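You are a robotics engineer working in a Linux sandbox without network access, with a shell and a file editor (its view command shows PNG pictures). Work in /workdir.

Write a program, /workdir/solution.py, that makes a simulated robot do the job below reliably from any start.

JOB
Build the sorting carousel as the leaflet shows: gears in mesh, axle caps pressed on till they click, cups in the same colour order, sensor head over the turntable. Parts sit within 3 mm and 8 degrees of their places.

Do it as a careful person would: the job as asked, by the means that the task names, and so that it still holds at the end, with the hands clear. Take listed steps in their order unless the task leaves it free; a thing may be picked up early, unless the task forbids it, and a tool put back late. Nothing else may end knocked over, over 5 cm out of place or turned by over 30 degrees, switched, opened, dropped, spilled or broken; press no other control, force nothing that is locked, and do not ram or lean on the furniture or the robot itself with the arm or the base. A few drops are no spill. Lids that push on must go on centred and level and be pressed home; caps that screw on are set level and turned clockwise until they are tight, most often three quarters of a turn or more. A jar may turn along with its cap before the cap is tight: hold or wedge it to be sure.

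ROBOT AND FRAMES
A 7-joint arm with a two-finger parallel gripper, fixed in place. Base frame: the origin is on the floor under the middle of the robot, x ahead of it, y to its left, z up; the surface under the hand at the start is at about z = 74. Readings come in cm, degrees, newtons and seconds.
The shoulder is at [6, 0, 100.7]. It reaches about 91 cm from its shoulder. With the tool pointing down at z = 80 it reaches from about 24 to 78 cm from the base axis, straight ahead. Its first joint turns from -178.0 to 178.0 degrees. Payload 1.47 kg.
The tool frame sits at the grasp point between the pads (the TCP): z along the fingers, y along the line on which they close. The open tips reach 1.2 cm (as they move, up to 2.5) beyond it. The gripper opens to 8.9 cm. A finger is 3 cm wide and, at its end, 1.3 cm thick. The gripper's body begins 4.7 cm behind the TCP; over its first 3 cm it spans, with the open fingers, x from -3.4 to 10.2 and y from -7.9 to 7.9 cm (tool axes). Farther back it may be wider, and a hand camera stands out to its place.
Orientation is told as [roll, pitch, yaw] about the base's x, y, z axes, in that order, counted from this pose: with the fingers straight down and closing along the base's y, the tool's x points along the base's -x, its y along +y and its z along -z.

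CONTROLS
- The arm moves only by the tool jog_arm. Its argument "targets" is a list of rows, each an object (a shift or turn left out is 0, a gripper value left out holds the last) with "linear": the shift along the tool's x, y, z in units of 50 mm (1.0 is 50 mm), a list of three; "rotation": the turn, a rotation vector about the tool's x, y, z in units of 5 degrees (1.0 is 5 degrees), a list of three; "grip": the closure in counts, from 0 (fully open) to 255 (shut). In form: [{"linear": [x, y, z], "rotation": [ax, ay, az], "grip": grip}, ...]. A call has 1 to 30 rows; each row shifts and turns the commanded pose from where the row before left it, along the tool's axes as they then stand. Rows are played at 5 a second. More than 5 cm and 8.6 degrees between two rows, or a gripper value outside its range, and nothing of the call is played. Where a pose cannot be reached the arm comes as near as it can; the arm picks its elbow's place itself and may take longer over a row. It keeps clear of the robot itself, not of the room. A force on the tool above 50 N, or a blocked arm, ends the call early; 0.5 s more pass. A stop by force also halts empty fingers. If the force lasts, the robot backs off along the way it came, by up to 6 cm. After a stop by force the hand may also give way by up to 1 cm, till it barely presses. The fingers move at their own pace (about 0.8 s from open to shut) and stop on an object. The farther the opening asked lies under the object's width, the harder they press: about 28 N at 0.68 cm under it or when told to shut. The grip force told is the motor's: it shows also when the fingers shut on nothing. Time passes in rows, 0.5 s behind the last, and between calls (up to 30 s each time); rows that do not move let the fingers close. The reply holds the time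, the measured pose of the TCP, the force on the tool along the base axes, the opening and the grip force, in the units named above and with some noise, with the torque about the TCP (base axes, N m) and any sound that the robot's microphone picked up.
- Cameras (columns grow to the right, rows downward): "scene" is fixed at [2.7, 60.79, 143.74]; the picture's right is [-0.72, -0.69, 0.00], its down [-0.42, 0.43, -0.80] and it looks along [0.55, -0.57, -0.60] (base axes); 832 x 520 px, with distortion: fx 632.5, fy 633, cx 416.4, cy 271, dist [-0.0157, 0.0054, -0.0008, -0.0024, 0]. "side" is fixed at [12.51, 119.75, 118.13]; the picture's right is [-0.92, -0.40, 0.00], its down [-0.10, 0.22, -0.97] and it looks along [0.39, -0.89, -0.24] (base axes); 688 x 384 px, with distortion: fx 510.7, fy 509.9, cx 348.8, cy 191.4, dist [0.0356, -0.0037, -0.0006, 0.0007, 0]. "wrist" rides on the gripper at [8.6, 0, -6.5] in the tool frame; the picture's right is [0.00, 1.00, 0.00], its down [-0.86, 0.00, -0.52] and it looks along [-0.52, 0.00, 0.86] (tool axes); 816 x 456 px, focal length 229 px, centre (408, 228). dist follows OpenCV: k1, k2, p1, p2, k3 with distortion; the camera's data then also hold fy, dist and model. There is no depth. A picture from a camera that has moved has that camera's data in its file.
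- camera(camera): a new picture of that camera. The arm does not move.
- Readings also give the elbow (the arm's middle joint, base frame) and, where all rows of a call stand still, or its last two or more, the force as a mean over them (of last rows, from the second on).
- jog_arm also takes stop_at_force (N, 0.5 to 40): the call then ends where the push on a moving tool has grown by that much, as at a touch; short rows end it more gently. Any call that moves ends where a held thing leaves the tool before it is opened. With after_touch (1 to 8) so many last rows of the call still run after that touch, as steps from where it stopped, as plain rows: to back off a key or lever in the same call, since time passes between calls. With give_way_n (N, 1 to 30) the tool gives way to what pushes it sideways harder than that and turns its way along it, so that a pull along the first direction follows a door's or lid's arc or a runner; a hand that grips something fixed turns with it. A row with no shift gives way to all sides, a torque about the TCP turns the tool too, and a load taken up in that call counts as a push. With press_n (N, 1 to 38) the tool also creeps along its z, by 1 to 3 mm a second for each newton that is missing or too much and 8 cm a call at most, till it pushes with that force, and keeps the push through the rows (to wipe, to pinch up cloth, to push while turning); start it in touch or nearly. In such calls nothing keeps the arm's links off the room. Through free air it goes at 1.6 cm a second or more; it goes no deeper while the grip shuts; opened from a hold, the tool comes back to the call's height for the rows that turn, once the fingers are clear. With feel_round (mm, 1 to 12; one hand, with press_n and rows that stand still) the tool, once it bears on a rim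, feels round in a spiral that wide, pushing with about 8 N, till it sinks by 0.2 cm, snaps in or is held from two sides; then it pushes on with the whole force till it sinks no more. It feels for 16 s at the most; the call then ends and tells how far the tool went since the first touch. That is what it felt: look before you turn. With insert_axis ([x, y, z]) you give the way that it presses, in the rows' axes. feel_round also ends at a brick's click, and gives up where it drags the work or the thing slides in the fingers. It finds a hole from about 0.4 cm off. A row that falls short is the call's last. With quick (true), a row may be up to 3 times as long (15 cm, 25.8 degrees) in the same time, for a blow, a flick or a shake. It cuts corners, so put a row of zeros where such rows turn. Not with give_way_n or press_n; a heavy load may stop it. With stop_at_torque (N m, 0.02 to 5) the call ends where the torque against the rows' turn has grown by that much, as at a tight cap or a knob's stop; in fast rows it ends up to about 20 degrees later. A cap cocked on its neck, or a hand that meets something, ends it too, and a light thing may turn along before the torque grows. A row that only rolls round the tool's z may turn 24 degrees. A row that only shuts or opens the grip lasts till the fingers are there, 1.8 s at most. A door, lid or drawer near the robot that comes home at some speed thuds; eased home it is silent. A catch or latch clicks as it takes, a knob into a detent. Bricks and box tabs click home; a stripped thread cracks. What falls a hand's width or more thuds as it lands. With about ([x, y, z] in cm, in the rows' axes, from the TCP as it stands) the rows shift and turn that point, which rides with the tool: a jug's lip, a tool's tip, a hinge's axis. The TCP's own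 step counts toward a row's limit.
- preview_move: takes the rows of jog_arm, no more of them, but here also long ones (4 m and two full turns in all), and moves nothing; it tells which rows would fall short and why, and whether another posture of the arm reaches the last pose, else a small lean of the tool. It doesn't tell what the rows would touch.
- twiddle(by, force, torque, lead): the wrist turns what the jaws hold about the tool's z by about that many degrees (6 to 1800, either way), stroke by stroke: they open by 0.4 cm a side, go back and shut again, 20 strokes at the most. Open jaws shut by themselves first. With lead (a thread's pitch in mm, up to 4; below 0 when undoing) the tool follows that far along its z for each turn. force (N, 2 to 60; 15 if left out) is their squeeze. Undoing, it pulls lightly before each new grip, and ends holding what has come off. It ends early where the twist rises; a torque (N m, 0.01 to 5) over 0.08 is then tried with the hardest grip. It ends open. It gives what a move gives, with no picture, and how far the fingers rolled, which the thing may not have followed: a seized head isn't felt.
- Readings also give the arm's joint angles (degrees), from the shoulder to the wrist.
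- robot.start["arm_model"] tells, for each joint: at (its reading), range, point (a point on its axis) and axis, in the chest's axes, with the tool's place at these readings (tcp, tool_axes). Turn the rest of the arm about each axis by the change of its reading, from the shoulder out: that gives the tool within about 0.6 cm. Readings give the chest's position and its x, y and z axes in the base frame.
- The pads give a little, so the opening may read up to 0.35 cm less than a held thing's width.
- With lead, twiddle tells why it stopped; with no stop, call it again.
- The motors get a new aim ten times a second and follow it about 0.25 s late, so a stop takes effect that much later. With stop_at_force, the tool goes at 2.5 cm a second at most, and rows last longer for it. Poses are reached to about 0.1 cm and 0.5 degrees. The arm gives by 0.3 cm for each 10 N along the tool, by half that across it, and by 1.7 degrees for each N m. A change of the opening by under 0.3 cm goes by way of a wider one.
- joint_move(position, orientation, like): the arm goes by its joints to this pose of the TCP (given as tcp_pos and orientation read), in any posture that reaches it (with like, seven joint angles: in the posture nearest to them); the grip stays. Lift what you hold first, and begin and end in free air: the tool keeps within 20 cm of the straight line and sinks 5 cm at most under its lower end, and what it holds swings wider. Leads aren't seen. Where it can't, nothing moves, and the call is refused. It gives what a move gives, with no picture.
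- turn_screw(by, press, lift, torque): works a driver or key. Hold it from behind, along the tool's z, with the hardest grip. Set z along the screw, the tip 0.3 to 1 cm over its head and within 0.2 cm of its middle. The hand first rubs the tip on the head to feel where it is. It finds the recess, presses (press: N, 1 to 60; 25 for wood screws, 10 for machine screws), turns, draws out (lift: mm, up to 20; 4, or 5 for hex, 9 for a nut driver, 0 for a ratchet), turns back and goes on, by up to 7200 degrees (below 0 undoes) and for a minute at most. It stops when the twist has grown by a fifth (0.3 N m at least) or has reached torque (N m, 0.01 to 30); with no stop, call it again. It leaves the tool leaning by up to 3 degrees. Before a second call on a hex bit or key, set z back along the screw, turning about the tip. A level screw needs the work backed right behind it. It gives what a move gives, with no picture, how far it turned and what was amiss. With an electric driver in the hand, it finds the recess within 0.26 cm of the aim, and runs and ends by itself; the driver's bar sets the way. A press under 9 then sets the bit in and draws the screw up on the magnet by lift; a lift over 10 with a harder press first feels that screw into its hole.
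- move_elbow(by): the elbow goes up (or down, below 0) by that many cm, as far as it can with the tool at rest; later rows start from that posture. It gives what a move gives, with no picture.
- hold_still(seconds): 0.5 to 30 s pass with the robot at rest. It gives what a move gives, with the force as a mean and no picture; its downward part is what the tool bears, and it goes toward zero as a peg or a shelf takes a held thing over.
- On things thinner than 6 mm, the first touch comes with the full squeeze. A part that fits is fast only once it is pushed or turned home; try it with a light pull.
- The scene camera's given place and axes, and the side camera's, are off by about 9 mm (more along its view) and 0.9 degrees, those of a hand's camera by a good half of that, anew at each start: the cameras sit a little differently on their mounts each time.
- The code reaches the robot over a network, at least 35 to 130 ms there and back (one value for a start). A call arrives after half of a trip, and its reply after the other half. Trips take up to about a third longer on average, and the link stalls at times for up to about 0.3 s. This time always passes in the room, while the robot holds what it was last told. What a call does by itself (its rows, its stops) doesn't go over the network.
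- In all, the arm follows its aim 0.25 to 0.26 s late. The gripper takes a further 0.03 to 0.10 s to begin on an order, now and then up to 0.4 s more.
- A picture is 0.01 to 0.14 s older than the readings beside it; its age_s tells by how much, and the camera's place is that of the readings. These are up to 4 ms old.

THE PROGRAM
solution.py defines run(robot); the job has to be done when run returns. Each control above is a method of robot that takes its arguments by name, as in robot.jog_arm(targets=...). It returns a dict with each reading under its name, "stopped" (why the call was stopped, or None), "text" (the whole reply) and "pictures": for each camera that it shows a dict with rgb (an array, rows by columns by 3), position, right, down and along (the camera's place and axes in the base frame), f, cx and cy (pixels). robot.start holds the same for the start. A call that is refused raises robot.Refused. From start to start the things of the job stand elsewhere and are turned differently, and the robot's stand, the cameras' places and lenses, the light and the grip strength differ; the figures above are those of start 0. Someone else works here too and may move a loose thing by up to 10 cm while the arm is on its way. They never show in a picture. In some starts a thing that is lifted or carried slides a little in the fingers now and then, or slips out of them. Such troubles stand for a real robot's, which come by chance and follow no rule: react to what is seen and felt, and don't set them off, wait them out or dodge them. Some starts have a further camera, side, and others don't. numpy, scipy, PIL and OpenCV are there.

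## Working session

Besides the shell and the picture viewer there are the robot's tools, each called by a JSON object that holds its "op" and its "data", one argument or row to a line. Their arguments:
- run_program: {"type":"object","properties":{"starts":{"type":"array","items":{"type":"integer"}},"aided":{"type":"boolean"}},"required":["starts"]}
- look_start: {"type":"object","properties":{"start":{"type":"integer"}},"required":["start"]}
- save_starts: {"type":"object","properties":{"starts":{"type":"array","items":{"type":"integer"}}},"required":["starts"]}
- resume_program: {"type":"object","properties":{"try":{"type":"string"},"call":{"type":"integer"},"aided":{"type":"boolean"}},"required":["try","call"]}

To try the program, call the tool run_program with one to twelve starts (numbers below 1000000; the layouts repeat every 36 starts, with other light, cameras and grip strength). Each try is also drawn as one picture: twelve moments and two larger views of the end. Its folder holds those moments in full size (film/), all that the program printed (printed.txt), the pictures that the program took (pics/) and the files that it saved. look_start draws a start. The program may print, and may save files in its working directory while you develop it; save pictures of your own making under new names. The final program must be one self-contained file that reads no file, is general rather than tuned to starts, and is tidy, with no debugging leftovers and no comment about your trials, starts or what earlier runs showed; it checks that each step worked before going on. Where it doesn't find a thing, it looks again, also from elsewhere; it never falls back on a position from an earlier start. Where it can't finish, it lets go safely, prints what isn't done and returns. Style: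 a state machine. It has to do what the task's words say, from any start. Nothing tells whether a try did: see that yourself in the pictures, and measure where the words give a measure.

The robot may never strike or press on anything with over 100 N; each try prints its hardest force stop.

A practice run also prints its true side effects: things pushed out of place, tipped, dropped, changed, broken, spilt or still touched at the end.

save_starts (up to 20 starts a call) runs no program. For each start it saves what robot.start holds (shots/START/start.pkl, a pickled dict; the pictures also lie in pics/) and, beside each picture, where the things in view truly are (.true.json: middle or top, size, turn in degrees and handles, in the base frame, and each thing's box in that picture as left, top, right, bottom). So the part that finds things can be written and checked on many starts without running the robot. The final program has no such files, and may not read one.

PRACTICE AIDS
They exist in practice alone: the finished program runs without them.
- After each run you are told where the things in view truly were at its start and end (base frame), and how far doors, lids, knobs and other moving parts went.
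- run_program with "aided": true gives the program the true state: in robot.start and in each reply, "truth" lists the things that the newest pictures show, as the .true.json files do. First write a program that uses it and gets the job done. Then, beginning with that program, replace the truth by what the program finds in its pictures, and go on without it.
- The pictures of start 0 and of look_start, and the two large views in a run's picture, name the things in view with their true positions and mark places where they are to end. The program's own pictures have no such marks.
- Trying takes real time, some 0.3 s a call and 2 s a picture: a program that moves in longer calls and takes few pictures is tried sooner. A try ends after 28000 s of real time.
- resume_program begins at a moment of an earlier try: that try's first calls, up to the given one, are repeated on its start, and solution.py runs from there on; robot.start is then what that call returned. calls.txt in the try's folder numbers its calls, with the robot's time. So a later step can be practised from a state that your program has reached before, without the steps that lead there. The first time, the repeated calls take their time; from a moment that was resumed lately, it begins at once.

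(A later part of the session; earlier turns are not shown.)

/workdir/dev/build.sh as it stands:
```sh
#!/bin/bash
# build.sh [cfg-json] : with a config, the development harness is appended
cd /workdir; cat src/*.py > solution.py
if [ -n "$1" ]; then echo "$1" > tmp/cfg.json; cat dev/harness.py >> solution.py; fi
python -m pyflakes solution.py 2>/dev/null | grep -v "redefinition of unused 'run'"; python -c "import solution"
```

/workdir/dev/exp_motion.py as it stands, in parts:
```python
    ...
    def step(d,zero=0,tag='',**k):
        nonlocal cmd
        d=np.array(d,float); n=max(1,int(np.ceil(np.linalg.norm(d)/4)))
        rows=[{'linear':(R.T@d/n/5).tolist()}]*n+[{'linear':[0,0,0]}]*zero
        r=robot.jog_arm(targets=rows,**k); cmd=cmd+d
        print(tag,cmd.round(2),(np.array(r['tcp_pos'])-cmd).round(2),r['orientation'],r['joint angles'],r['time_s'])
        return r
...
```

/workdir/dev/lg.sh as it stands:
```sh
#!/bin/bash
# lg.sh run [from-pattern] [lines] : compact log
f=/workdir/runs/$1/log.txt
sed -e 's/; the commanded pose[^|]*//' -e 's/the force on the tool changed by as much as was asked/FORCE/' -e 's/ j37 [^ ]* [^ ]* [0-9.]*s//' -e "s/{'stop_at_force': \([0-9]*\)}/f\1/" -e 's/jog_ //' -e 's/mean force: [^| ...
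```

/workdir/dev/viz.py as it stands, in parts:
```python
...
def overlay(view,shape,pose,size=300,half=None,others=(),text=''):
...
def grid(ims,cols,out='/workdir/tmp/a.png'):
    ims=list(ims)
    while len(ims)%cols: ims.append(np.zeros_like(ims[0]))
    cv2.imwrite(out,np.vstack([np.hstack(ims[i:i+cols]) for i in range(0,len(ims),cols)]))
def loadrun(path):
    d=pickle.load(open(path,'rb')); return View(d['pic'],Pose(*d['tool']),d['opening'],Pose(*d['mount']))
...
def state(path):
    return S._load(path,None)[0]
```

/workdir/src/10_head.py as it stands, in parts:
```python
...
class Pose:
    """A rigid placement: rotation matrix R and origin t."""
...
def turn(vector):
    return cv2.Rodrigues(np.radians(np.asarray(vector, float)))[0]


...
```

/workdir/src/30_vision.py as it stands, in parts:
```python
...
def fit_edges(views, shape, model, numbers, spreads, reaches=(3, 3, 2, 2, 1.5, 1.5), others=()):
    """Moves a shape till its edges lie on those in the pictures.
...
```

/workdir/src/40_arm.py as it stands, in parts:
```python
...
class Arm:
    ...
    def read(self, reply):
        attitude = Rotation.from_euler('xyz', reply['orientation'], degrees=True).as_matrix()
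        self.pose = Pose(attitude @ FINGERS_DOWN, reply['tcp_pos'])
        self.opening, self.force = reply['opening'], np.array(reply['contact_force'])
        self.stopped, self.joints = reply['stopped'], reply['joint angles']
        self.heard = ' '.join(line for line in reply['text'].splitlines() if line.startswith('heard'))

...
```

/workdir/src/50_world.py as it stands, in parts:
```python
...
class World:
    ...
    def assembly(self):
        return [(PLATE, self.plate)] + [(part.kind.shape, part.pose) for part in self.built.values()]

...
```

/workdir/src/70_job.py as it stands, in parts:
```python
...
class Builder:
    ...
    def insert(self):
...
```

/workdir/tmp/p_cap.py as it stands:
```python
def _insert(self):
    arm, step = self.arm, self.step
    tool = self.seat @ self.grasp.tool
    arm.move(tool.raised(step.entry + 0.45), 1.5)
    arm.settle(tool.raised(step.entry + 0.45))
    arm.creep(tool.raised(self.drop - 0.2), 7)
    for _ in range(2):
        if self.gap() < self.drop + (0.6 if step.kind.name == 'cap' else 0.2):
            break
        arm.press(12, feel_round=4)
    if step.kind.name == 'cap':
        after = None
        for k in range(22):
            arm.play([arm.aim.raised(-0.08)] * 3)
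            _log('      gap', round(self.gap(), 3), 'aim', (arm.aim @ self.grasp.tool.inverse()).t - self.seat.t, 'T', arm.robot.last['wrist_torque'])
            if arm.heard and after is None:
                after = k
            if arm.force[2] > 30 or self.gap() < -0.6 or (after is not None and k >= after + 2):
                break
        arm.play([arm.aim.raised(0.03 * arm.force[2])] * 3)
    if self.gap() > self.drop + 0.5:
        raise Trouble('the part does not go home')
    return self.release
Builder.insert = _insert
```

{"op": "run_program", "data": {
  "starts": [0,4]
}}

```text
start 0: the program ran to its end; ended at 78 s after 33 calls; force stops 0; side effects: sc bush1 is still touched; picture: runs/011_start0/film.png
truly, at the start (base frame, cm): large gear middle [63.1, -28.8, 75.9], turned -1.0 degrees; medium gear middle [73.4, -34.4, 74.5], turned -95.0 degrees; small gear middle [46.6, -9.2, 74.5], turned -72.0 degrees; pinion middle [65.9, -38.2, 75.9], turned -69.0 degrees; brass bush middle [54.5, -29.3, 74.7], turned 117.0 degrees; brass bush middle [79.8, 10.4, 74.7], turned 117.0 degrees; brass bush middle [72.9, -23.3, 74.7], turned 71.0 degrees; brass bush middle [76.6, -18.4, 74.7], turned -8.0 degrees; turntable middle [75.2, 31.9, 75.5], turned -71.0 degrees; red sorting cup middle [47.0, 35.0, 75.2], turned 2.0 degrees; green sorting cup middle [44.1, 21.8, 75.2], turned 76.0 degrees; blue sorting cup middle [53.8, 19.9, 75.2], turned -96.0 degrees; yellow sorting cup middle [59.1, 28.8, 75.2], turned 43.0 degrees; crank handle middle [44.7, -19.2, 75.8], turned 55.0 degrees; square mast middle [48.4, -31.9, 74.7], turned -7.0 degrees; sensor head middle [54.8, -40.2, 75.2], turned 61.0 degrees
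truly, at the end (base frame, cm): large gear middle [63.1, -28.8, 75.9], turned -1.0 degrees; medium gear middle [73.4, -34.4, 74.5], turned -95.0 degrees; small gear middle [46.6, -9.2, 74.5], turned -72.0 degrees; pinion middle [65.9, -38.2, 75.9], turned -69.0 degrees; brass bush middle [54.5, -29.3, 74.7], turned 117.0 degrees; brass bush middle [65.9, 3.2, 85.2], turned 102.0 degrees; brass bush middle [72.9, -23.3, 74.7], turned 71.0 degrees; brass bush middle [76.6, -18.4, 74.7], turned -8.0 degrees; turntable middle [75.2, 31.9, 75.5], turned -71.0 degrees; red sorting cup middle [47.0, 35.0, 75.2], turned 2.0 degrees; green sorting cup middle [44.1, 21.8, 75.2], turned 76.0 degrees; blue sorting cup middle [53.8, 19.9, 75.2], turned -96.0 degrees; yellow sorting cup middle [59.1, 28.8, 75.2], turned 43.0 degrees; crank handle middle [44.7, -19.2, 75.8], turned 55.0 degrees; square mast middle [48.4, -31.9, 74.7], turned -7.0 degrees; sensor head middle [54.8, -40.2, 75.2], turned 61.0 degrees
Traceback (most recent call last):
  File "solution.py", line 1391, in run
    nxt = b.advance(getattr(b, name)) if hasattr(b, 'advance') else getattr(b, name)()
                                                                    ~~~~~~~^^^^^^^^^
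AttributeError: 'Builder' object has no attribute '_insert'. Did you mean: 'insert'?

real 88 calls 33

start 4: the program ran to its end; ended at 68 s after 31 calls; force stops 0; side effects: sc bush0 is still touched; picture: runs/011_start4/film.png
truly, at the start (base frame, cm): large gear middle [70.9, -17.8, 75.9], turned 125.0 degrees; medium gear middle [59.4, -38.4, 74.5], turned -139.0 degrees; small gear middle [51.0, -15.0, 74.5], turned -49.0 degrees; pinion middle [65.7, -28.7, 75.9], turned 23.0 degrees; brass bush middle [54.6, -6.8, 74.7], turned 9.0 degrees; brass bush middle [49.2, 4.3, 74.7], turned 104.0 degrees; brass bush middle [52.0, -21.3, 74.7], turned 0.0 degrees; brass bush middle [44.6, -2.9, 74.7], turned 28.0 degrees; turntable middle [65.6, 29.4, 75.5], turned 1.0 degrees; red sorting cup middle [47.9, 14.0, 75.2], turned -71.0 degrees; green sorting cup middle [46.5, 43.3, 75.2], turned 119.0 degrees; blue sorting cup middle [45.9, 34.5, 75.2], turned -22.0 degrees; yellow sorting cup middle [52.9, 25.4, 75.2], turned -102.0 degrees; crank handle middle [47.9, -40.1, 75.8], turned -57.0 degrees; square mast middle [43.5, -14.6, 74.7], turned -4.0 degrees; sensor head middle [60.2, -19.2, 75.2], turned 100.0 degrees
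truly, at the end (base frame, cm): large gear middle [70.9, -17.8, 75.9], turned 125.0 degrees; medium gear middle [59.4, -38.4, 74.5], turned -139.0 degrees; small gear middle [51.0, -15.0, 74.5], turned -49.0 degrees; pinion middle [65.7, -28.7, 75.9], turned 23.0 degrees; brass bush middle [63.9, 1.9, 85.5], turned -52.0 degrees; brass bush middle [49.2, 4.3, 74.7], turned 104.0 degrees; brass bush middle [52.0, -21.3, 74.7], turned 0.0 degrees; brass bush middle [44.6, -2.9, 74.7], turned 28.0 degrees; turntable middle [65.6, 29.4, 75.5], turned 1.0 degrees; red sorting cup middle [47.9, 14.0, 75.2], turned -71.0 degrees; green sorting cup middle [46.5, 43.3, 75.2], turned 119.0 degrees; blue sorting cup middle [45.9, 34.5, 75.2], turned -22.0 degrees; yellow sorting cup middle [52.9, 25.4, 75.2], turned -102.0 degrees; crank handle middle [47.9, -40.1, 75.8], turned -57.0 degrees; square mast middle [43.5, -14.6, 74.7], turned -4.0 degrees; sensor head middle [60.2, -19.2, 75.2], turned 100.0 degrees
Traceback (most recent call last):
  File "solution.py", line 1391, in run
    nxt = b.advance(getattr(b, name)) if hasattr(b, 'advance') else getattr(b, name)()
                                                                    ~~~~~~~^^^^^^^^^
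AttributeError: 'Builder' object has no attribute '_insert'. Did you mean: 'insert'?

real 72 calls 31
```

```bash
cd /workdir && sed -i 's/def _insert/def insert/; s/Builder.insert = _insert/Builder.insert = insert/' tmp/p_cap.py && dev/build.sh '{"patch":"p_cap.py","only":{"4":["bush for the medium","cap for the medium","cap for the pinion","mast","sensor"]}}'
```

```text
(no output)
```

{"op": "run_program", "data": {
  "starts": [0,4]
}}

```text
start 0: the program ran to its end; ended at 729 s after 397 calls; force stops 0; side effects: none; picture: runs/012_start0/film.png
truly, at the start (base frame, cm): large gear middle [63.1, -28.8, 75.9], turned -1.0 degrees; medium gear middle [73.4, -34.4, 74.5], turned -95.0 degrees; small gear middle [46.6, -9.2, 74.5], turned -72.0 degrees; pinion middle [65.9, -38.2, 75.9], turned -69.0 degrees; brass bush middle [54.5, -29.3, 74.7], turned 117.0 degrees; brass bush middle [79.8, 10.4, 74.7], turned 117.0 degrees; brass bush middle [72.9, -23.3, 74.7], turned 71.0 degrees; brass bush middle [76.6, -18.4, 74.7], turned -8.0 degrees; turntable middle [75.2, 31.9, 75.5], turned -71.0 degrees; red sorting cup middle [47.0, 35.0, 75.2], turned 2.0 degrees; green sorting cup middle [44.1, 21.8, 75.2], turned 76.0 degrees; blue sorting cup middle [53.8, 19.9, 75.2], turned -96.0 degrees; yellow sorting cup middle [59.1, 28.8, 75.2], turned 43.0 degrees; crank handle middle [44.7, -19.2, 75.8], turned 55.0 degrees; square mast middle [48.4, -31.9, 74.7], turned -7.0 degrees; sensor head middle [54.8, -40.2, 75.2], turned 61.0 degrees
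truly, at the end (base frame, cm): large gear middle [66.0, 3.2, 78.3], turned -180.0 degrees; medium gear middle [64.0, -3.0, 76.9], turned -2.0 degrees; small gear middle [67.0, -6.3, 76.9], turned 153.0 degrees; pinion middle [65.3, -9.7, 78.3], turned -4.0 degrees; brass bush middle [65.3, -9.7, 75.7], turned 110.0 degrees; brass bush middle [66.0, 3.2, 75.7], turned 105.0 degrees; brass bush middle [67.0, -6.4, 75.7], turned 86.0 degrees; turntable middle [66.0, 3.2, 80.8], turned -179.0 degrees; red sorting cup middle [69.2, 0.1, 81.0], turned -71.0 degrees; green sorting cup middle [69.0, 6.3, 81.0], turned 153.0 degrees; blue sorting cup middle [63.0, 6.1, 81.0], turned 147.0 degrees; yellow sorting cup middle [63.1, 0.1, 81.0], turned 118.0 degrees; crank handle middle [63.8, -9.7, 81.1], turned 176.0 degrees; square mast middle [66.0, 11.6, 80.1], turned 180.0 degrees; sensor head middle [66.0, 9.3, 84.5], turned -90.0 degrees; axle cap middle [67.0, -6.4, 78.3], turned 1.0 degrees
real 858 calls 397

start 4: the program ran to its end; ended at 227 s after 120 calls; force stops 0; side effects: none; picture: runs/012_start4/film.png
truly, at the start (base frame, cm): large gear middle [70.9, -17.8, 75.9], turned 125.0 degrees; medium gear middle [59.4, -38.4, 74.5], turned -139.0 degrees; small gear middle [51.0, -15.0, 74.5], turned -49.0 degrees; pinion middle [65.7, -28.7, 75.9], turned 23.0 degrees; brass bush middle [54.6, -6.8, 74.7], turned 9.0 degrees; brass bush middle [49.2, 4.3, 74.7], turned 104.0 degrees; brass bush middle [52.0, -21.3, 74.7], turned 0.0 degrees; brass bush middle [44.6, -2.9, 74.7], turned 28.0 degrees; turntable middle [65.6, 29.4, 75.5], turned 1.0 degrees; red sorting cup middle [47.9, 14.0, 75.2], turned -71.0 degrees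; green sorting cup middle [46.5, 43.3, 75.2], turned 119.0 degrees; blue sorting cup middle [45.9, 34.5, 75.2], turned -22.0 degrees; yellow sorting cup middle [52.9, 25.4, 75.2], turned -102.0 degrees; crank handle middle [47.9, -40.1, 75.8], turned -57.0 degrees; square mast middle [43.5, -14.6, 74.7], turned -4.0 degrees; sensor head middle [60.2, -19.2, 75.2], turned 100.0 degrees
truly, at the end (base frame, cm): large gear middle [70.9, -17.8, 75.9], turned 125.0 degrees; medium gear middle [59.4, -38.4, 74.5], turned -139.0 degrees; small gear middle [51.0, -15.0, 74.5], turned -49.0 degrees; pinion middle [65.7, -28.7, 75.9], turned 23.0 degrees; brass bush middle [64.0, 2.0, 75.7], turned -53.0 degrees; brass bush middle [49.2, 4.3, 74.7], turned 104.0 degrees; brass bush middle [52.0, -21.3, 74.7], turned 0.0 degrees; brass bush middle [44.6, -2.9, 74.7], turned 28.0 degrees; turntable middle [65.6, 29.4, 75.5], turned 1.0 degrees; red sorting cup middle [47.9, 14.0, 75.2], turned -71.0 degrees; green sorting cup middle [46.5, 43.3, 75.2], turned 119.0 degrees; blue sorting cup middle [45.9, 34.5, 75.2], turned -22.0 degrees; yellow sorting cup middle [52.9, 25.4, 75.2], turned -102.0 degrees; crank handle middle [47.9, -40.1, 75.8], turned -57.0 degrees; square mast middle [66.0, 16.6, 80.1], turned 0.0 degrees; sensor head middle [66.0, 14.3, 84.5], turned -90.0 degrees
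real 262 calls 120
```

View /workdir/runs/012_start0/film.png

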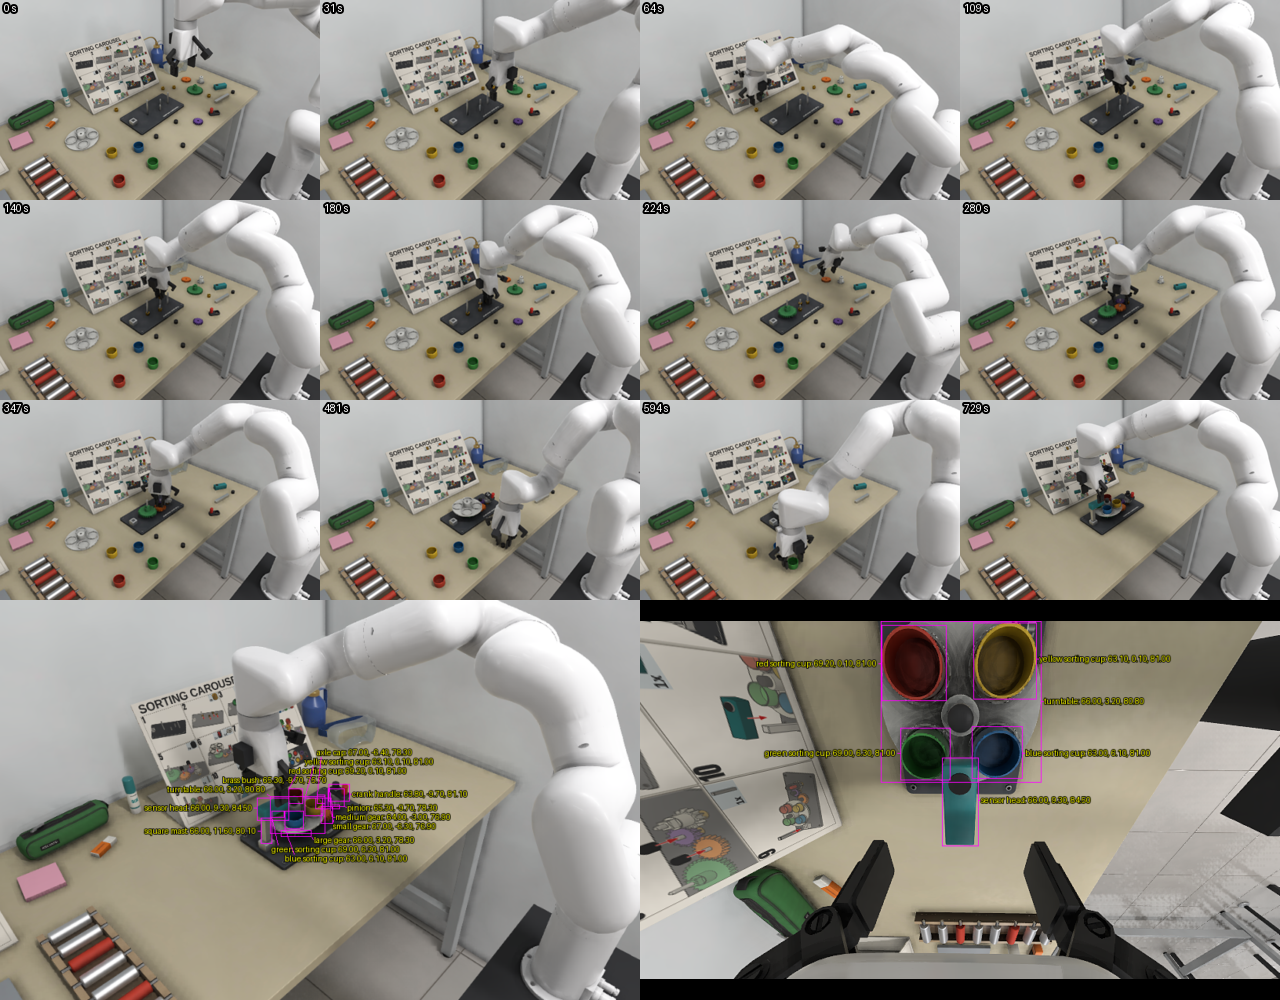

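```bash
cd /workdir && cat > dev/prof.py <<'EOF'
import sys,re
L=open(f'/workdir/runs/{sys.argv[1]}/log.txt').read().split('\n')
for i,l in enumerate(L):
    if l.startswith('carry [cap') or l.startswith('check [cap'): print(l[:150])
    if l.strip().startswith('gap'):
        p=L[i-1]; F=re.search(r'F (\[.*?\])',p).group(1); h=re.search(r'heard.*',p)
        print('  ',re.sub(r' +',' ',l.split(' T ')[0]),F,h.group(0) if h else '')
    elif 'heard' in l and not L[i+1].strip().startswith('gap'): print('HEARD',l[:200], l[-30:])
EOF
python dev/prof.py 012_start0 | awk 'NR<=75'; python dev/prof.py 012_start4
```

```text
carry [cap for the medium gear] ->159 cpu 0.2 cost 1.69 drop 0 twist 57 inhand 0.98 n=62 [-0.03  0.   -0.01 -0.01  0.  ]
    gap 0.2 aim [ 0.02 -0.08 0.09] [-2.1, -1.4, 2.6] 
    gap 0.2 aim [ 0.05 -0.06 0.08] [-1.6, -0.1, 1.9] 
    gap 0.19 aim [ 0.05 -0.06 0. ] [-4.1, 0.4, 4.9] 
    gap 0.19 aim [ 0.05 -0.06 -0.08] [-3.4, -0.3, 6.6] 
    gap 0.18 aim [ 0.05 -0.06 -0.16] [-5.3, 0.7, 7.9] 
    gap 0.17 aim [ 0.05 -0.06 -0.24] [-5.6, -0.1, 9.8] 
    gap 0.17 aim [ 0.05 -0.06 -0.32] [-6.0, -0.9, 8.6] 
    gap 0.07 aim [ 0.05 -0.06 -0.4 ] [-7.9, 0.3, 10.0] heard: snap
    gap 0.07 aim [ 0.05 -0.06 -0.48] [-6.7, -0.7, 10.9] 
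    gap 0.07 aim [ 0.05 -0.06 -0.56] [-6.7, 0.4, 10.6] 
check [cap for the medium gear] ->180 cpu 0.1 match 1.00 n=136 [-0.    0.    0.13 -0.  ]
carry [cap for the small gear] ->188 cpu 0.2 cost 1.63 drop 0 twist 99 inhand 0.85 n=55 [ 0.    0.01  0.01  0.   -0.  ]
    gap 0.2 aim [-0.04 0.07 0.15] [0.0, -0.9, -0.2] 
    gap 0.19 aim [-0.06 0.03 0.11] [1.6, 1.5, 1.5] 
    gap 0.19 aim [-0.06 0.03 0.03] [1.9, 1.1, 2.6] 
    gap 0.16 aim [-0.06 0.03 -0.05] [1.4, 1.5, 3.6] 
    gap 0.16 aim [-0.06 0.03 -0.13] [2.2, 0.9, 5.1] 
    gap 0.15 aim [-0.06 0.03 -0.21] [-1.0, 0.0, 6.3] 
    gap 0.18 aim [-0.06 0.03 -0.29] [-1.1, 0.2, 8.4] 
    gap 0.18 aim [-0.06 0.03 -0.37] [-0.2, 1.5, 8.5] 
    gap 0.17 aim [-0.06 0.03 -0.45] [-0.1, -0.4, 10.1] 
    gap 0.17 aim [-0.06 0.03 -0.53] [-0.3, -0.6, 9.6] 
    gap 0.08 aim [-0.06 0.03 -0.61] [-0.4, -0.1, 8.6] heard: snap
    gap 0.08 aim [-0.06 0.03 -0.69] [-1.6, 0.7, 12.2] 
    gap 0.08 aim [-0.06 0.03 -0.77] [-5.0, 1.6, 11.6] 
check [cap for the small gear] ->212 cpu 0.1 match 0.74 n=136 [-0.    0.    0.04 -0.  ]
carry [cap for the large gear] ->255 cpu 0.2 cost 0.43 drop 0 twist 48 inhand 1.00 n=62 [-0.04  0.   -0.02 -0.26  0.  ]
    gap 0.191 aim [ 0. 0. -0.28] [-0.2, -1.4, 6.3] 
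    gap 0.192 aim [ 0. 0. -0.36] [-1.2, -0.6, 8.4] 
    gap 0.171 aim [ 0. 0. -0.44] [-2.5, -1.3, 7.8] 
    gap 0.101 aim [ 0. 0. -0.52] [-4.0, -2.9, 10.4] heard: snap
    gap 0.101 aim [ 0. 0. -0.6] [-7.8, -2.5, 13.1] 
    gap 0.102 aim [ 0. 0. -0.68] [-6.5, -1.7, 13.9] 
check [cap for the large gear] ->272 cpu 0.1 match 0.95 n=136 [0.   0.01 0.09 0.  ]
carry [cap for the pinion] ->281 cpu 0.2 cost 1.56 drop 0 twist 6 inhand 1.00 n=61 [ 0.01  0.    0.03  0.04 -0.  ]
    gap 0.24 aim [-0.03 0.01 0.15] [-2.7, -1.0, 2.2] 
    gap 0.24 aim [-0.03 0.01 0.07] [-2.6, -1.3, 2.5] 
    gap 0.24 aim [-0.03 0.01 -0.01] [-2.7, 0.6, 4.4] 
    gap 0.23 aim [-0.03 0.01 -0.09] [-3.3, 0.6, 5.4] 
    gap 0.23 aim [-0.03 0.01 -0.17] [-3.0, -0.7, 6.0] 
    gap 0.22 aim [-0.03 0.01 -0.25] [-3.8, -0.5, 8.5] 
    gap 0.22 aim [-0.03 0.01 -0.33] [-4.1, -1.0, 9.8] 
    gap 0.22 aim [-0.03 0.01 -0.41] [-4.4, -1.0, 9.6] 
    gap 0.14 aim [-0.03 0.01 -0.49] [-7.0, 0.0, 10.0] heard: snap
    gap 0.14 aim [-0.03 0.01 -0.57] [-6.5, -0.2, 10.4] 
    gap 0.14 aim [-0.03 0.01 -0.65] [-7.3, 0.6, 11.8] 
check [cap for the pinion] ->300 cpu 0.1 match 0.65 n=136 [ 0.    0.    0.11 -0.  ]
carry [cap for the medium gear] ->45 cpu 0.2 cost 0.00 drop 0 twist 77 inhand 0.95 n=61 [-0.01 -0.01  0.   -0.    0.  ]
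    gap 0.21 aim [ 0.06 -0.02 0.11] [-0.7, 1.0, 2.8] 
    gap 0.2 aim [ 0.06 -0.02 0.03] [-0.8, -0.1, 3.8] 
    gap 0.2 aim [ 0.06 -0.02 -0.05] [-1.5, 0.4, 4.9] 
    gap 0.19 aim [ 0.06 -0.02 -0.13] [-2.4, 1.7, 7.2] 
    gap 0.19 aim [ 0.06 -0.02 -0.21] [-4.1, 0.4, 8.3] 
    gap 0.19 aim [ 0.06 -0.02 -0.29] [-5.1, 0.7, 8.1] 
    gap 0.08 aim [ 0.06 -0.02 -0.37] [-7.5, 0.9, 11.3] heard: snap
    gap 0.08 aim [ 0.06 -0.02 -0.45] [-6.7, -0.6, 9.7] 
    gap 0.07 aim [ 0.06 -0.02 -0.53] [-6.3, 0.3, 11.4] 
check [cap for the medium gear] ->64 cpu 0.1 match 0.62 n=136 [0.01 0.   0.11 0.  ]
carry [cap for the pinion] ->71 cpu 0.2 cost 0.00 drop 0 twist -5 inhand 1.00 n=62 [-0.03 -0.01 -0.01 -0.23  0.  ]
    gap 0.24 aim [ 0.06 -0.05 0.13] [-2.6, 1.0, 2.2] 
    gap 0.24 aim [ 0.06 -0.05 0.05] [-1.9, 0.8, 2.8] 
    gap 0.23 aim [ 0.06 -0.05 -0.03] [-4.3, 0.6, 6.7] 
    gap 0.22 aim [ 0.06 -0.05 -0.11] [-6.6, -0.2, 7.8] 
    gap 0.21 aim [ 0.06 -0.05 -0.19] [-7.4, 0.2, 9.1] 
    gap 0.129 aim [ 0.06 -0.05 -0.27] [-9.1, 0.3, 11.0] heard: snap
    gap 0.129 aim [ 0.06 -0.05 -0.35] [-9.6, 0.9, 11.5] 
    gap 0.12 aim [ 0.06 -0.05 -0.43] [-10.4, 1.1, 13.0] 
check [cap for the pinion] ->86 cpu 0.1 match 0.93 n=136 [-0.   -0.    0.13  0.  ]
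```

```bash
cd /workdir && dev/lg.sh 012_start0 "^choose \[turntable" 400 230 | grep -v '^ *gap' | grep -v "^#[0-9]* 3 t.* o 1.7[0-9] *mean" | awk '/^choose \[cap/{skip=1} /^choose \[red/{skip=0} /^choose \[green/{skip=1} /^choose \[yellow/{skip=0} !skip' | grep -v '^choose'; grep '^check\|^carry' runs/012_start0/log.txt | cut -c1-150 | sed 's/cpu [0-9.]*//'
```

```text
#213 26 t 409.1 [73.76, 31.82, 81.92] err [-0.06 -0.01 -0.11] F [0.1, -0.6, 0.4] o 4.2 
approach [turntable] ->214 cpu 3.4 [75.17 31.96 75.5 ] yaw 19.2 sure 0.86 cost 1.32 lean 17 twist 6
#215 6 t 413.7 [74.04, 31.56, 82.12] err [0.1 0.03 0.01] F [-0.3, 1.0, -0.3] o 4.2 
#216 10 f8 t 416.2 [75.06, 31.93, 78.1] err [-0.01 0.01 -0.11] F [-0.1, 0.1, -0.6] o 4.2 
#217 2 t 417.2 [75.06, 31.9, 78.25] err [-0.01 -0.02 0.04] F [-0.2, -0.5, 0.7] o 4.2 
#218 1 t 418.4 [75.11, 31.85, 78.24] err [ 0.04 -0.07 0.02] F [0.1, -1.5, 0.3] o 2.8 
#219 28 t 424.7 [66.16, 3.06, 88.85] err [ 0.15 -0.22 0.01] F [-0.6, -0.2, -1.0] o 2.8 
carry [turntable] ->220 cpu 0.2 cost 0.00 drop 0 twist 93 inhand 0.80 n=513 [ 0. 0.01 0.01 -0.02 0. ]
#221 4 t 426.2 [65.99, 3.3, 87.98] err [-0.02 0.02 -0.01] F [-0.3, 0.4, -0.5] o 2.8 
#222 18 f7 t 430.6 [66.03, 3.3, 83.51] err [0.02 0.02 0.27] F [0.1, -0.8, 0.2] o 2.8 stopped in row 18: FORCE
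insert [turntable] ->222 cpu 0.0 gap 0.07
#223 1 t 431.6 [66.08, 3.36, 83.52] err [0.05 0.05 0.01] F [0.3, 0.2, -0.4] o 3.55 
#224 5 t 433.2 [65.95, 4.52, 87.51] err [-0.08 -0.01 0.08] F [0.1, 0.5, 0.3] o 3.55 
#225 1 t 434.5 [65.95, 4.53, 87.51] err [-0.04 0.01 0.04] F [0.2, -0.2, -0.2] o 8.87 
check [turntable] ->226 cpu 0.2 match 0.86 n=815 [-0.01 0.03 0.08 -0.13]
#227 17 t 438.9 [44.75, -19.36, 81.45] err [ 0.03 -0.17 -0.25] F [-0.6, -1.1, -0.5] o 6.48 
approach [crank] ->228 cpu 1.8 [ 44.72 -19.24 75.79] yaw 54.9 sure 0.85 cost 0.99 lean 0 twist 9
#229 4 t 442.0 [44.75, -19.39, 80.19] err [ 0.03 -0.15 -0.11] F [-0.2, 0.4, -0.8] o 6.48 
#230 10 f8 t 444.5 [44.88, -19.18, 76.49] err [0.16 0.06 0.09] F [0.3, -0.9, -0.4] o 6.48 
#231 3 t 445.7 [44.7, -19.11, 76.4] err [-0.02 0.13 0. ] F [0.2, -0.8, -0.6] o 6.48 
#232 3 t 446.9 [44.7, -19.1, 76.39] err [-0.02 0.14 -0.01] F [0.2, 0.7, -0.1] o 6.48 
#233 2 t 447.8 [44.7, -19.36, 76.41] err [-0.02 -0.12 0.01] F [-0.4, 0.4, 0.6] o 6.48 
#234 2 t 448.8 [44.65, -19.28, 76.49] err [-0.07 -0.04 0.09] F [0.5, 0.6, -0.1] o 6.48 
#235 1 t 450.5 [44.64, -19.28, 76.49] err [-0.04 -0.01 0.04] F [1.4, 0.0, 0.2] o 5.02 
#236 25 t 456.1 [64.06, -9.72, 86.9] err [ 0.05 -0.09 -0.2 ] F [0.0, -0.2, 0.0] o 5.02 
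carry [crank] ->237 cpu 0.2 cost 0.44 drop 0 twist -95 inhand 0.67 n=209 [-0. 0.03 -0. 0.29 0. ]
#238 5 t 457.8 [63.97, -9.55, 84.28] err [-0.04 0.08 -0.01] F [-0.1, 0.4, 0.8] o 5.02 
#239 2 t 458.8 [64.06, -9.64, 84.3] err [ 0.05 -0.01 0.01] F [-1.0, 0.7, -0.2] o 5.02 
#240 11 f7 t 461.4 [64.05, -9.58, 82.53] err [0.04 0.05 1.04] F [0.1, -0.7, 0.1] o 5.02 stopped in row 10: FORCE
#241 3 {'press_n': 12, 'feel_round': 4} t 466.7 [63.91, -9.69, 81.77] err [-0.14 -0.12 -0.76] F [-1.1, -0.1, 0.1] o 5.02 mean force: [-3.39, -0.38, 7.26] | the tool went since the first touch: [-0.12, -0.14, -0.76] | stopped in ro
insert [crank] ->241 cpu 0.0 gap 0.10
#242 1 t 468.0 [63.92, -9.69, 81.77] err [-0.01 -0. 0. ] F [-0.4, 0.8, -0.4] o 5.78 
#243 5 t 469.6 [63.85, -9.61, 87.11] err [-0.01 0.08 -0.02] F [-0.2, -0.9, -0.2] o 5.78 
#244 1 t 470.8 [63.85, -9.61, 87.12] err [-0.01 0.03 -0. ] F [0.4, 0.1, -0.5] o 8.89 
check [crank] ->245 cpu 0.1 match 0.35 n=294 [ 0. -0. -0.01 -0.24]
#301 19 t 558.6 [46.84, 34.89, 81.78] err [-0.12 -0.09 0.08] F [-0.2, 0.1, 0.4] o 5.45 
approach [red cup] ->302 cpu 2.6 [46.95 35. 75.2 ] yaw 0.0 sure 0.83 cost 0.91 lean 0 twist 11
#303 3 t 561.5 [46.95, 35.01, 81.29] err [-0. 0.01 0. ] F [0.5, 0.1, -0.9] o 5.45 
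#304 10 f8 t 564.0 [46.89, 35.04, 77.31] err [-0.06 0.04 -0.08] F [-0.2, 0.2, -0.3] o 5.45 
#305 2 t 565.0 [46.91, 35.05, 77.36] err [-0.04 0.05 -0.03] F [0.5, -0.3, 0.2] o 5.45 
#306 1 t 566.7 [46.91, 35.05, 77.36] err [-0.01 0.02 -0.01] F [0.2, -0.7, 0.7] o 3.87 
#307 19 t 571.2 [69.07, 0.3, 88.55] err [0.03 0.15 0.01] F [0.1, -0.8, 0.2] o 3.87 
carry [red cup] ->308 cpu 0.3 cost 0.84 drop 0 twist 45 inhand 0.55 n=179 [-0.02 -0. 0.01 0.23 0. ]
#309 6 t 573.2 [69.2, -0.03, 84.32] err [ 0.16 -0.18 0.26] F [0.3, 0.2, 0.4] o 3.87 
#310 3 t 574.3 [68.95, 0.17, 84.04] err [-0.09 0.02 -0.02] F [0.1, 0.0, -0.4] o 3.87 
#311 2 t 575.3 [68.98, 0.16, 84.06] err [-0.06 0.01 0. ] F [0.9, 0.9, 0.7] o 3.87 
#312 6 f7 t 577.1 [69.03, 0.07, 83.13] err [-0.01 -0.08 0.32] F [-1.1, -0.9, 5.9] o 3.87 
insert [red cup] ->312 cpu 0.0 gap 0.12
#313 1 t 578.5 [69.02, 0.05, 83.14] err [-0.02 -0.1 0.33] F [-0.5, -0.4, 0.6] o 4.66 
#314 5 t 580.0 [69.02, 0.15, 87.72] err [-0.02 -0. 0.04] F [0.2, 0.7, -0.6] o 4.66 
#315 1 t 581.2 [69.03, 0.14, 87.7] err [ 0. -0.01 -0.01] F [0.3, 0.0, 0.0] o 8.87 
check [red cup] ->316 cpu 0.1 match 0.93 n=285 [-0.05 -0.05 0.02 -0. ]
#354 13 t 645.5 [59.01, 28.82, 81.69] err [-0.09 0.01 -0.01] F [0.3, -0.3, -0.6] o 5.34 
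approach [yellow cup] ->355 cpu 2.4 [59.13 28.81 75.2 ] yaw 0.0 sure 0.85 cost 0.91 lean 0 twist 58
#356 3 t 648.2 [59.16, 28.79, 81.29] err [ 0.03 -0.02 0. ] F [-0.1, -0.3, -0.3] o 5.34 
#357 10 f8 t 650.8 [59.31, 28.73, 77.35] err [ 0.18 -0.08 -0.04] F [-0.5, -0.5, -0.9] o 5.34 
#358 3 t 652.0 [59.1, 28.8, 77.34] err [-0.03 -0.01 -0.05] F [-0.2, 0.1, -0.6] o 5.34 
#359 1 t 653.6 [59.09, 28.81, 77.35] err [-0.02 0.01 -0.02] F [0.7, 1.1, 0.0] o 3.93 
#360 19 t 658.2 [62.94, 0.14, 88.33] err [-0. 0.01 -0.2 ] F [0.1, 0.9, -0.5] o 3.93 
carry [yellow cup] ->361 cpu 0.3 cost 0.89 drop 0 twist -45 inhand 0.46 n=179 [-0.02 0.01 -0.02 -0.78 -0. ]
#362 6 t 660.1 [62.94, 0.12, 84.14] err [-0. -0.01 0.09] F [0.5, 0.1, 0.2] o 3.93 
#363 2 t 661.1 [62.94, 0.13, 84.05] err [-0. -0. 0.] F [0.0, 0.7, -0.6] o 3.93 
#364 6 f7 t 662.8 [63.14, 0.1, 83.06] err [ 0.2 -0.03 0.26] F [-0.4, -0.3, 4.2] o 3.93 
insert [yellow cup] ->364 cpu 0.0 gap 0.06
#365 1 t 664.2 [63.13, 0.09, 83.07] err [ 0.19 -0.04 0.27] F [-0.7, -0.3, -0.4] o 4.75 
#366 5 t 665.8 [63.11, 0.06, 87.57] err [ 0.17 -0.07 -0.11] F [-0.1, -0.2, -0.3] o 4.75 
#367 1 t 667.1 [63.11, 0.07, 87.58] err [ 0.07 -0.03 -0.04] F [0.4, 1.2, -0.1] o 8.86 
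check [yellow cup] ->368 cpu 0.1 match 0.50 n=229 [ 0. 0. -0.08 0. ]
#369 30 t 674.6 [50.52, -21.76, 88.19] err [ 0.05 -0.07 -0.04] F [-0.2, -0.4, 0.2] o 2.79 
#370 8 t 676.8 [49.46, -23.51, 81.8] err [ 0.01 -0.06 -0.06] F [0.6, -0.3, -0.7] o 2.79 
approach [mast] ->371 cpu 1.1 [ 48.36 -31.88 74.7 ] yaw 82.8 sure 0.95 cost 0.51 lean 55 twist 62
#372 4 t 679.1 [49.46, -24.22, 80.73] err [ 0.14 0.07 -0.03] F [-1.0, -0.2, 0.1] o 2.79 
#373 16 f8 t 682.9 [48.55, -29.84, 76.89] err [-0.07 -0.02 0.03] F [-0.3, -0.5, 0.4] o 2.79 
#374 1 t 684.0 [48.55, -29.82, 76.89] err [-0.03 0. 0.02] F [-0.7, 0.1, -0.1] o 1.39 
#375 30 t 690.7 [62.57, 5.17, 92.13] err [ 0.12 0.12 -0.06] F [0.1, -0.1, -0.6] o 1.39 
#376 8 t 692.9 [65.98, 13.93, 92.38] err [-0.02 -0.05 0.03] F [0.4, 0.2, -0.8] o 1.39 
carry [mast] ->377 cpu 0.2 cost 0.00 drop 0 twist -77 inhand 0.95 n=100 [ 0.02 0.01 -0.01 0.56 -0. ]
#378 8 t 695.2 [65.97, 14.04, 84.65] err [-0.03 0.06 0.03] F [-0.2, 0.6, -0.4] o 1.39 
#379 11 f7 t 698.0 [65.97, 13.99, 82.23] err [-0.03 0.01 0.26] F [0.2, -0.3, 1.7] o 1.39 
insert [mast] ->379 cpu 0.0 gap 0.06
#380 1 t 698.9 [65.87, 13.91, 82.12] err [-0.11 -0.07 0.03] F [-0.2, 0.4, -0.2] o 2.19 
#381 7 t 700.9 [65.93, 19.1, 89.32] err [-0.04 -0.01 -0.09] F [-0.6, -1.0, 0.2] o 2.19 
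#382 1 t 702.2 [65.92, 19.1, 89.31] err [-0.03 -0.02 -0.05] F [-0.2, 0.1, -0.3] o 8.88 
check [mast] ->383 cpu 0.1 match 0.88 n=173 [-0. 0. -0.11 0.7 ]
#384 23 t 707.8 [54.24, -41.24, 81.4] err [ 0.1 0.14 -0.3 ] F [-0.3, 0.7, 0.5] o 3.77 
approach [sensor head] ->385 cpu 1.3 [ 54.82 -40.18 75.21] yaw 60.7 sure 0.97 cost 0.12 lean 0 twist -101
#386 3 t 710.0 [53.98, -41.43, 81.08] err [-0.16 -0.03 -0.01] F [0.0, 0.5, -0.9] o 3.77 
#387 10 f8 t 712.6 [54.09, -41.36, 77.15] err [-0.05 0.04 -0.04] F [0.1, -0.6, -0.3] o 3.77 
#388 1 t 713.8 [54.09, -41.35, 77.14] err [-0.02 0.02 -0.03] F [0.4, 0.0, -0.5] o 2.39 
#389 30 t 720.4 [66.07, 10.82, 89.72] err [ 0.06 -0.15 0.08] F [0.3, -0.9, -0.9] o 2.39 
carry [sensor head] ->390 cpu 0.2 cost 0.00 drop 0 twist 100 inhand 0.83 n=179 [-0.02 -0.01 0.04 0.42 0. ]
#391 4 t 721.9 [66.11, 10.97, 88.77] err [ 0.1 0. -0.02] F [0.2, 0.4, -0.1] o 2.39 
#392 2 t 722.9 [66.0, 10.96, 88.78] err [-0.01 -0.01 -0.01] F [0.3, 0.1, -0.2] o 2.39 
#393 9 f7 t 725.2 [66.04, 10.94, 86.72] err [ 0.03 -0.03 0.08] F [0.5, -0.7, -1.1] o 2.39 
insert [sensor head] ->393 cpu 0.0 gap -0.12
#394 1 t 726.2 [66.02, 10.95, 86.72] err [-0. -0.01 0.02] F [-0.5, -0.6, 0.4] o 3.16 
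#395 4 t 727.6 [66.01, 10.86, 89.8] err [-0.01 -0.1 -0.12] F [0.2, -0.3, 0.3] o 3.16 
#396 1 t 728.9 [66.0, 10.87, 89.8] err [-0.01 -0.04 -0.05] F [-0.6, 0.1, 0.4] o 8.84 
check [sensor head] ->397 cpu 0.1 match 0.68 n=280 [-0. -0.01 -0.62 0.2 ]
carry [bush for the large gear] ->31  cost 1.96 drop 1.3 twist 3 inhand 0.76 n=102 [-0.01 -0.01  0.01 -0.3   0.  ]
check [bush for the large gear] ->38  match 0.87 n=104 [ 0.    0.   -0.11  0.  ]
carry [bush for the medium gear] ->47  cost 0.00 drop 0 twist 87 inhand 0.81 n=102 [-0.03 -0.   -0.01  0.   -0.  ]
check [bush for the medium gear] ->54  match 0.81 n=150 [ 0.01 -0.    0.06 -0.  ]
carry [bush for the small gear] ->61  cost 0.00 drop 0 twist 69 inhand 0.77 n=104 [0.01 0.   0.01 0.1  0.  ]
check [bush for the small gear] ->68  match 0.92 n=106 [ 0.   -0.   -0.11 -0.  ]
carry [bush for the pinion] ->79  cost 0.00 drop 0 twist 96 inhand 0.94 n=96 [0.   0.01 0.01 0.16 0.  ]
check [bush for the pinion] ->88  match 0.84 n=151 [-0.    0.    0.08 -0.  ]
carry [large gear] ->96  cost 0.00 drop 0 twist -57 inhand 0.83 n=500 [ 0.06  0.    0.    0.27 -0.15]
check [large gear] ->103  match 0.89 n=812 [ 0.01 -0.   -0.02 -0.04]
carry [medium gear] ->113  cost 0.00 drop 0 twist -82 inhand 0.92 n=378 [0.01 0.   0.04 0.3  0.05]
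check [medium gear] ->119  match 0.98 n=394 [ 0.03  0.01 -0.01 -0.35]
carry [small gear] ->126  cost 2.04 drop 0 twist 54 inhand 0.88 n=304 [-0.04  0.   -0.01  0.47  0.17]
check [small gear] ->135  match 0.93 n=314 [ 0.01  0.01  0.12 -0.8 ]
carry [pinion] ->143  cost 0.00 drop 0 twist -35 inhand 0.92 n=204 [ 0.   -0.    0.01  0.45 -0.38]
check [pinion] ->151  match 0.90 n=444 [-0.    0.    0.12 -0.3 ]
carry [cap for the medium gear] ->159  cost 1.69 drop 0 twist 57 inhand 0.98 n=62 [-0.03  0.   -0.01 -0.01  0.  ]
check [cap for the medium gear] ->180  match 1.00 n=136 [-0.    0.    0.13 -0.  ]
carry [cap for the small gear] ->188  cost 1.63 drop 0 twist 99 inhand 0.85 n=55 [ 0.    0.01  0.01  0.   -0.  ]
check [cap for the small gear] ->212  match 0.74 n=136 [-0.    0.    0.04 -0.  ]
carry [turntable] ->220  cost 0.00 drop 0 twist 93 inhand 0.80 n=513 [ 0.    0.01  0.01 -0.02  0.  ]
check [turntable] ->226  match 0.86 n=815 [-0.01  0.03  0.08 -0.13]
carry [crank] ->237  cost 0.44 drop 0 twist -95 inhand 0.67 n=209 [-0.    0.03 -0.    0.29  0.  ]
check [crank] ->245  match 0.35 n=294 [ 0.   -0.   -0.01 -0.24]
carry [cap for the large gear] ->255  cost 0.43 drop 0 twist 48 inhand 1.00 n=62 [-0.04  0.   -0.02 -0.26  0.  ]
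check [cap for the large gear] ->272  match 0.95 n=136 [0.   0.01 0.09 0.  ]
carry [cap for the pinion] ->281  cost 1.56 drop 0 twist 6 inhand 1.00 n=61 [ 0.01  0.    0.03  0.04 -0.  ]
check [cap for the pinion] ->300  match 0.65 n=136 [ 0.    0.    0.11 -0.  ]
carry [red cup] ->308  cost 0.84 drop 0 twist 45 inhand 0.55 n=179 [-0.02 -0.    0.01  0.23  0.  ]
check [red cup] ->316  match 0.93 n=285 [-0.05 -0.05  0.02 -0.  ]
carry [green cup] ->327  cost 0.84 drop 0 twist -54 inhand 0.66 n=182 [ 0.01  0.    0.03  0.38 -0.  ]
check [green cup] ->335  match 0.90 n=285 [ 0.02 -0.02  0.03 -0.  ]
carry [blue cup] ->343  cost 0.79 drop 0 twist 51 inhand 0.55 n=186 [-0.03  0.01  0.01 -0.   -0.  ]
check [blue cup] ->353  match 0.44 n=231 [-0.01 -0.01 -0.13 -0.  ]
carry [yellow cup] ->361  cost 0.89 drop 0 twist -45 inhand 0.46 n=179 [-0.02  0.01 -0.02 -0.78 -0.  ]
check [yellow cup] ->368  match 0.50 n=229 [ 0.    0.   -0.08  0.  ]
carry [mast] ->377  cost 0.00 drop 0 twist -77 inhand 0.95 n=100 [ 0.02  0.01 -0.01  0.56 -0.  ]
check [mast] ->383  match 0.88 n=173 [-0.    0.   -0.11  0.7 ]
carry [sensor head] ->390  cost 0.00 drop 0 twist 100 inhand 0.83 n=179 [-0.02 -0.01  0.04  0.42  0.  ]
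check [sensor head] ->397  match 0.68 n=280 [-0.   -0.01 -0.62  0.2 ]
```

```bash
cd /workdir && cat > tmp/t1.py <<'EOF'
import sys; sys.path.insert(0,'dev')
from viz import *
R='runs/012_start0'
ims=[]
for n in (245,300,353,368,383,397,308,237):
    b=state(f'{R}/s{n:03d}.pkl'); v=loadrun(f'{R}/v{n:03d}.pkl')
    if n in (308,237):
        ims.append(overlay(v,b.step.kind.shape,b.in_hand.pose,320,text=f'{n} inhand')); continue
    st=[k for k in b.world.built][-1]; part=b.world.built.pop(st)
    ims.append(overlay(v,part.kind.shape,b.checked.pose,320,others=b.world.assembly(),text=f'{n} {st}'))
grid(ims,4)
EOF
python tmp/t1.py; cat shots/0/pics/*scene*.true.json 2>/dev/null | head -c 700; ls shots/0 shots/0/pics
```

```text
{"time_s": 0.0, "things": [{"name": "large gear", "centre": [63.1, -28.8, 75.9], "size": [8.5, 8.5, 3.8], "yaw": -1.0, "tilt": 0, "foot_top_z": [74.0, 77.8], "box": [485, 218, 528, 248]}, {"name": "medium gear", "centre": [73.4, -34.4, 74.5], "size": [5.5, 5.5, 1.0], "yaw": -95.0, "tilt": 0, "foot_top_z": [74.0, 75.0], "box": [472, 199, 496, 215]}, {"name": "small gear", "centre": [46.6, -9.2, 74.5], "size": [4.5, 4.5, 1.0], "yaw": -72.0, "tilt": 0, "foot_top_z": [74.0, 75.0], "box": [501, 306, 528, 326]}, {"name": "pinion", "centre": [65.9, -38.2, 75.9], "size": [4.0, 3.9, 3.8], "yaw": -69.0, "tilt": 0, "foot_top_z": [74.0, 77.8], "box": [512, 197, 532, 219]}, {"name": "brass bush", "centreshots/0:
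pics
start.pkl

shots/0/pics:
000_scene.json
000_scene.png
000_scene.true.json
000_side.json
000_side.png
000_side.true.json
000_wrist.json
000_wrist.png
000_wrist.true.json
```

View /workdir/tmp/a.png

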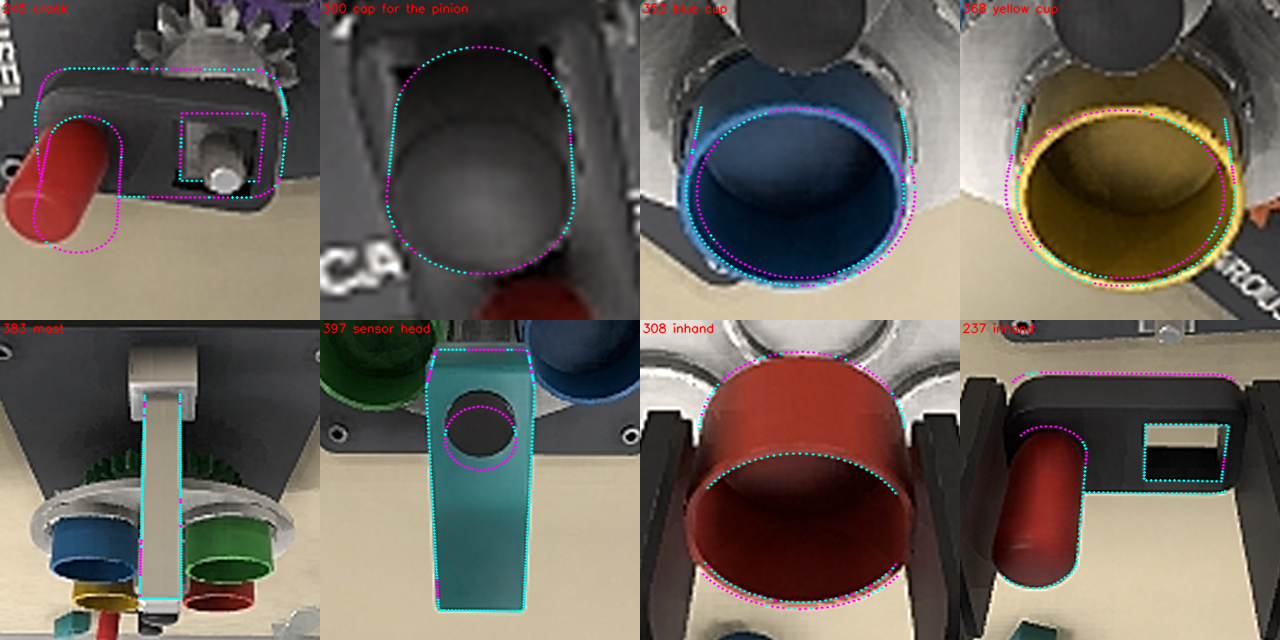

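```bash
cd /workdir && cat > tmp/t2.py <<'EOF'
import sys; sys.path.insert(0,'dev')
from viz import *
R='runs/012_start0'
ims=[]
def free(views,shape,pose,others,starts):
    def model(n): return pose@Pose(turn(n[3:6]),n[:3]),None
    return max((fit_edges(views,shape,model,s,(.2,.2,.3,6,6,6),(5,4,3,3,2,2,1.5,1.5),others) for s in starts),key=lambda f:f.match)
b=state(f'{R}/s397.pkl'); W=b.world
for name,ns in (('crank',[245]),('crank',[300]),('crank',[272]),('mast',[383]),('sensor head',[397]),('blue cup',[353]),('yellow cup',[368]),('turntable',[226])):
    vs=[loadrun(f'{R}/v{n:03d}.pkl') for n in ns]; bb=state(f'{R}/s{ns[0]:03d}.pkl')
    part=bb.world.built.pop(name); oth=bb.world.assembly()
    starts=[[0,0,dz,0,t,y] for dz in ((0,-.4) if 'head' in name else (0,)) for t in (0,3,6) for y in ((-6,0,6) if name=='crank' else (0,))]
    f=free(vs,part.kind.shape,part.pose,oth,starts)
    print(name,ns,round(f.match,2),f.count,f.numbers,f.pose(part.kind.shape.middle),'nominal',part.middle)
    ims.append(overlay(vs[0],part.kind.shape,f.pose,320,others=oth,text=f'{ns} {name}'))
grid(ims,4)
print(W.plate.t,W.plate.yaw,{k:round(p.pose.yaw-W.plate.yaw,1) for k,p in W.built.items() if p.kind.period})
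EOF
python tmp/t2.py
```

```text
crank [245] 0.8 303 [-0.052  0.135  0.225 -0.284 15.552  3.013] [63.613 -9.767 80.816] nominal [64.01  -9.578 80.989]
crank [300] 0.86 265 [ 0.029  0.02   0.107 -0.689  6.666  0.428] [63.778 -9.611 80.94 ] nominal [64.01  -9.578 80.989]
crank [272] 0.7 307 [ 0.042  0.111  0.238  0.812 10.236 -0.447] [63.665 -9.627 80.978] nominal [64.01  -9.578 80.989]
mast [383] 0.96 185 [-0.118 -0.01   0.516  0.068 -2.247 -0.476] [65.985 12.109 80.611] nominal [66.004 11.792 80.099]
sensor head [397] 0.99 278 [ 0.206  0.002 -0.337 -0.152  4.14  -0.118] [66.016  9.304 84.41 ] nominal [66.014  9.592 84.909]
blue cup [353] 0.84 266 [-0.133  0.034  0.004  0.101  0.007  1.039] [63.073  6.337 80.853] nominal [62.979  6.239 80.849]
yellow cup [368] 0.72 227 [ 0.007  0.043 -0.162  2.484 -3.796 -0.033] [62.955  0.086 80.684] nominal [62.966  0.158 80.849]
turntable [226] 0.84 818 [-0.035 -0.013  0.069  0.005  0.228 -0.01 ] [66.     3.221 80.768] nominal [66.013  3.192 80.699]
[66.016 -0.338 73.999] -89.94304021245803 {'large gear': -0.0, 'medium gear': 195.6, 'small gear': -26.7, 'pinion': 265.6, 'turntable': -0.2, 'crank': 265.3, 'mast': 0.7, 'sensor head': 0.2}
```

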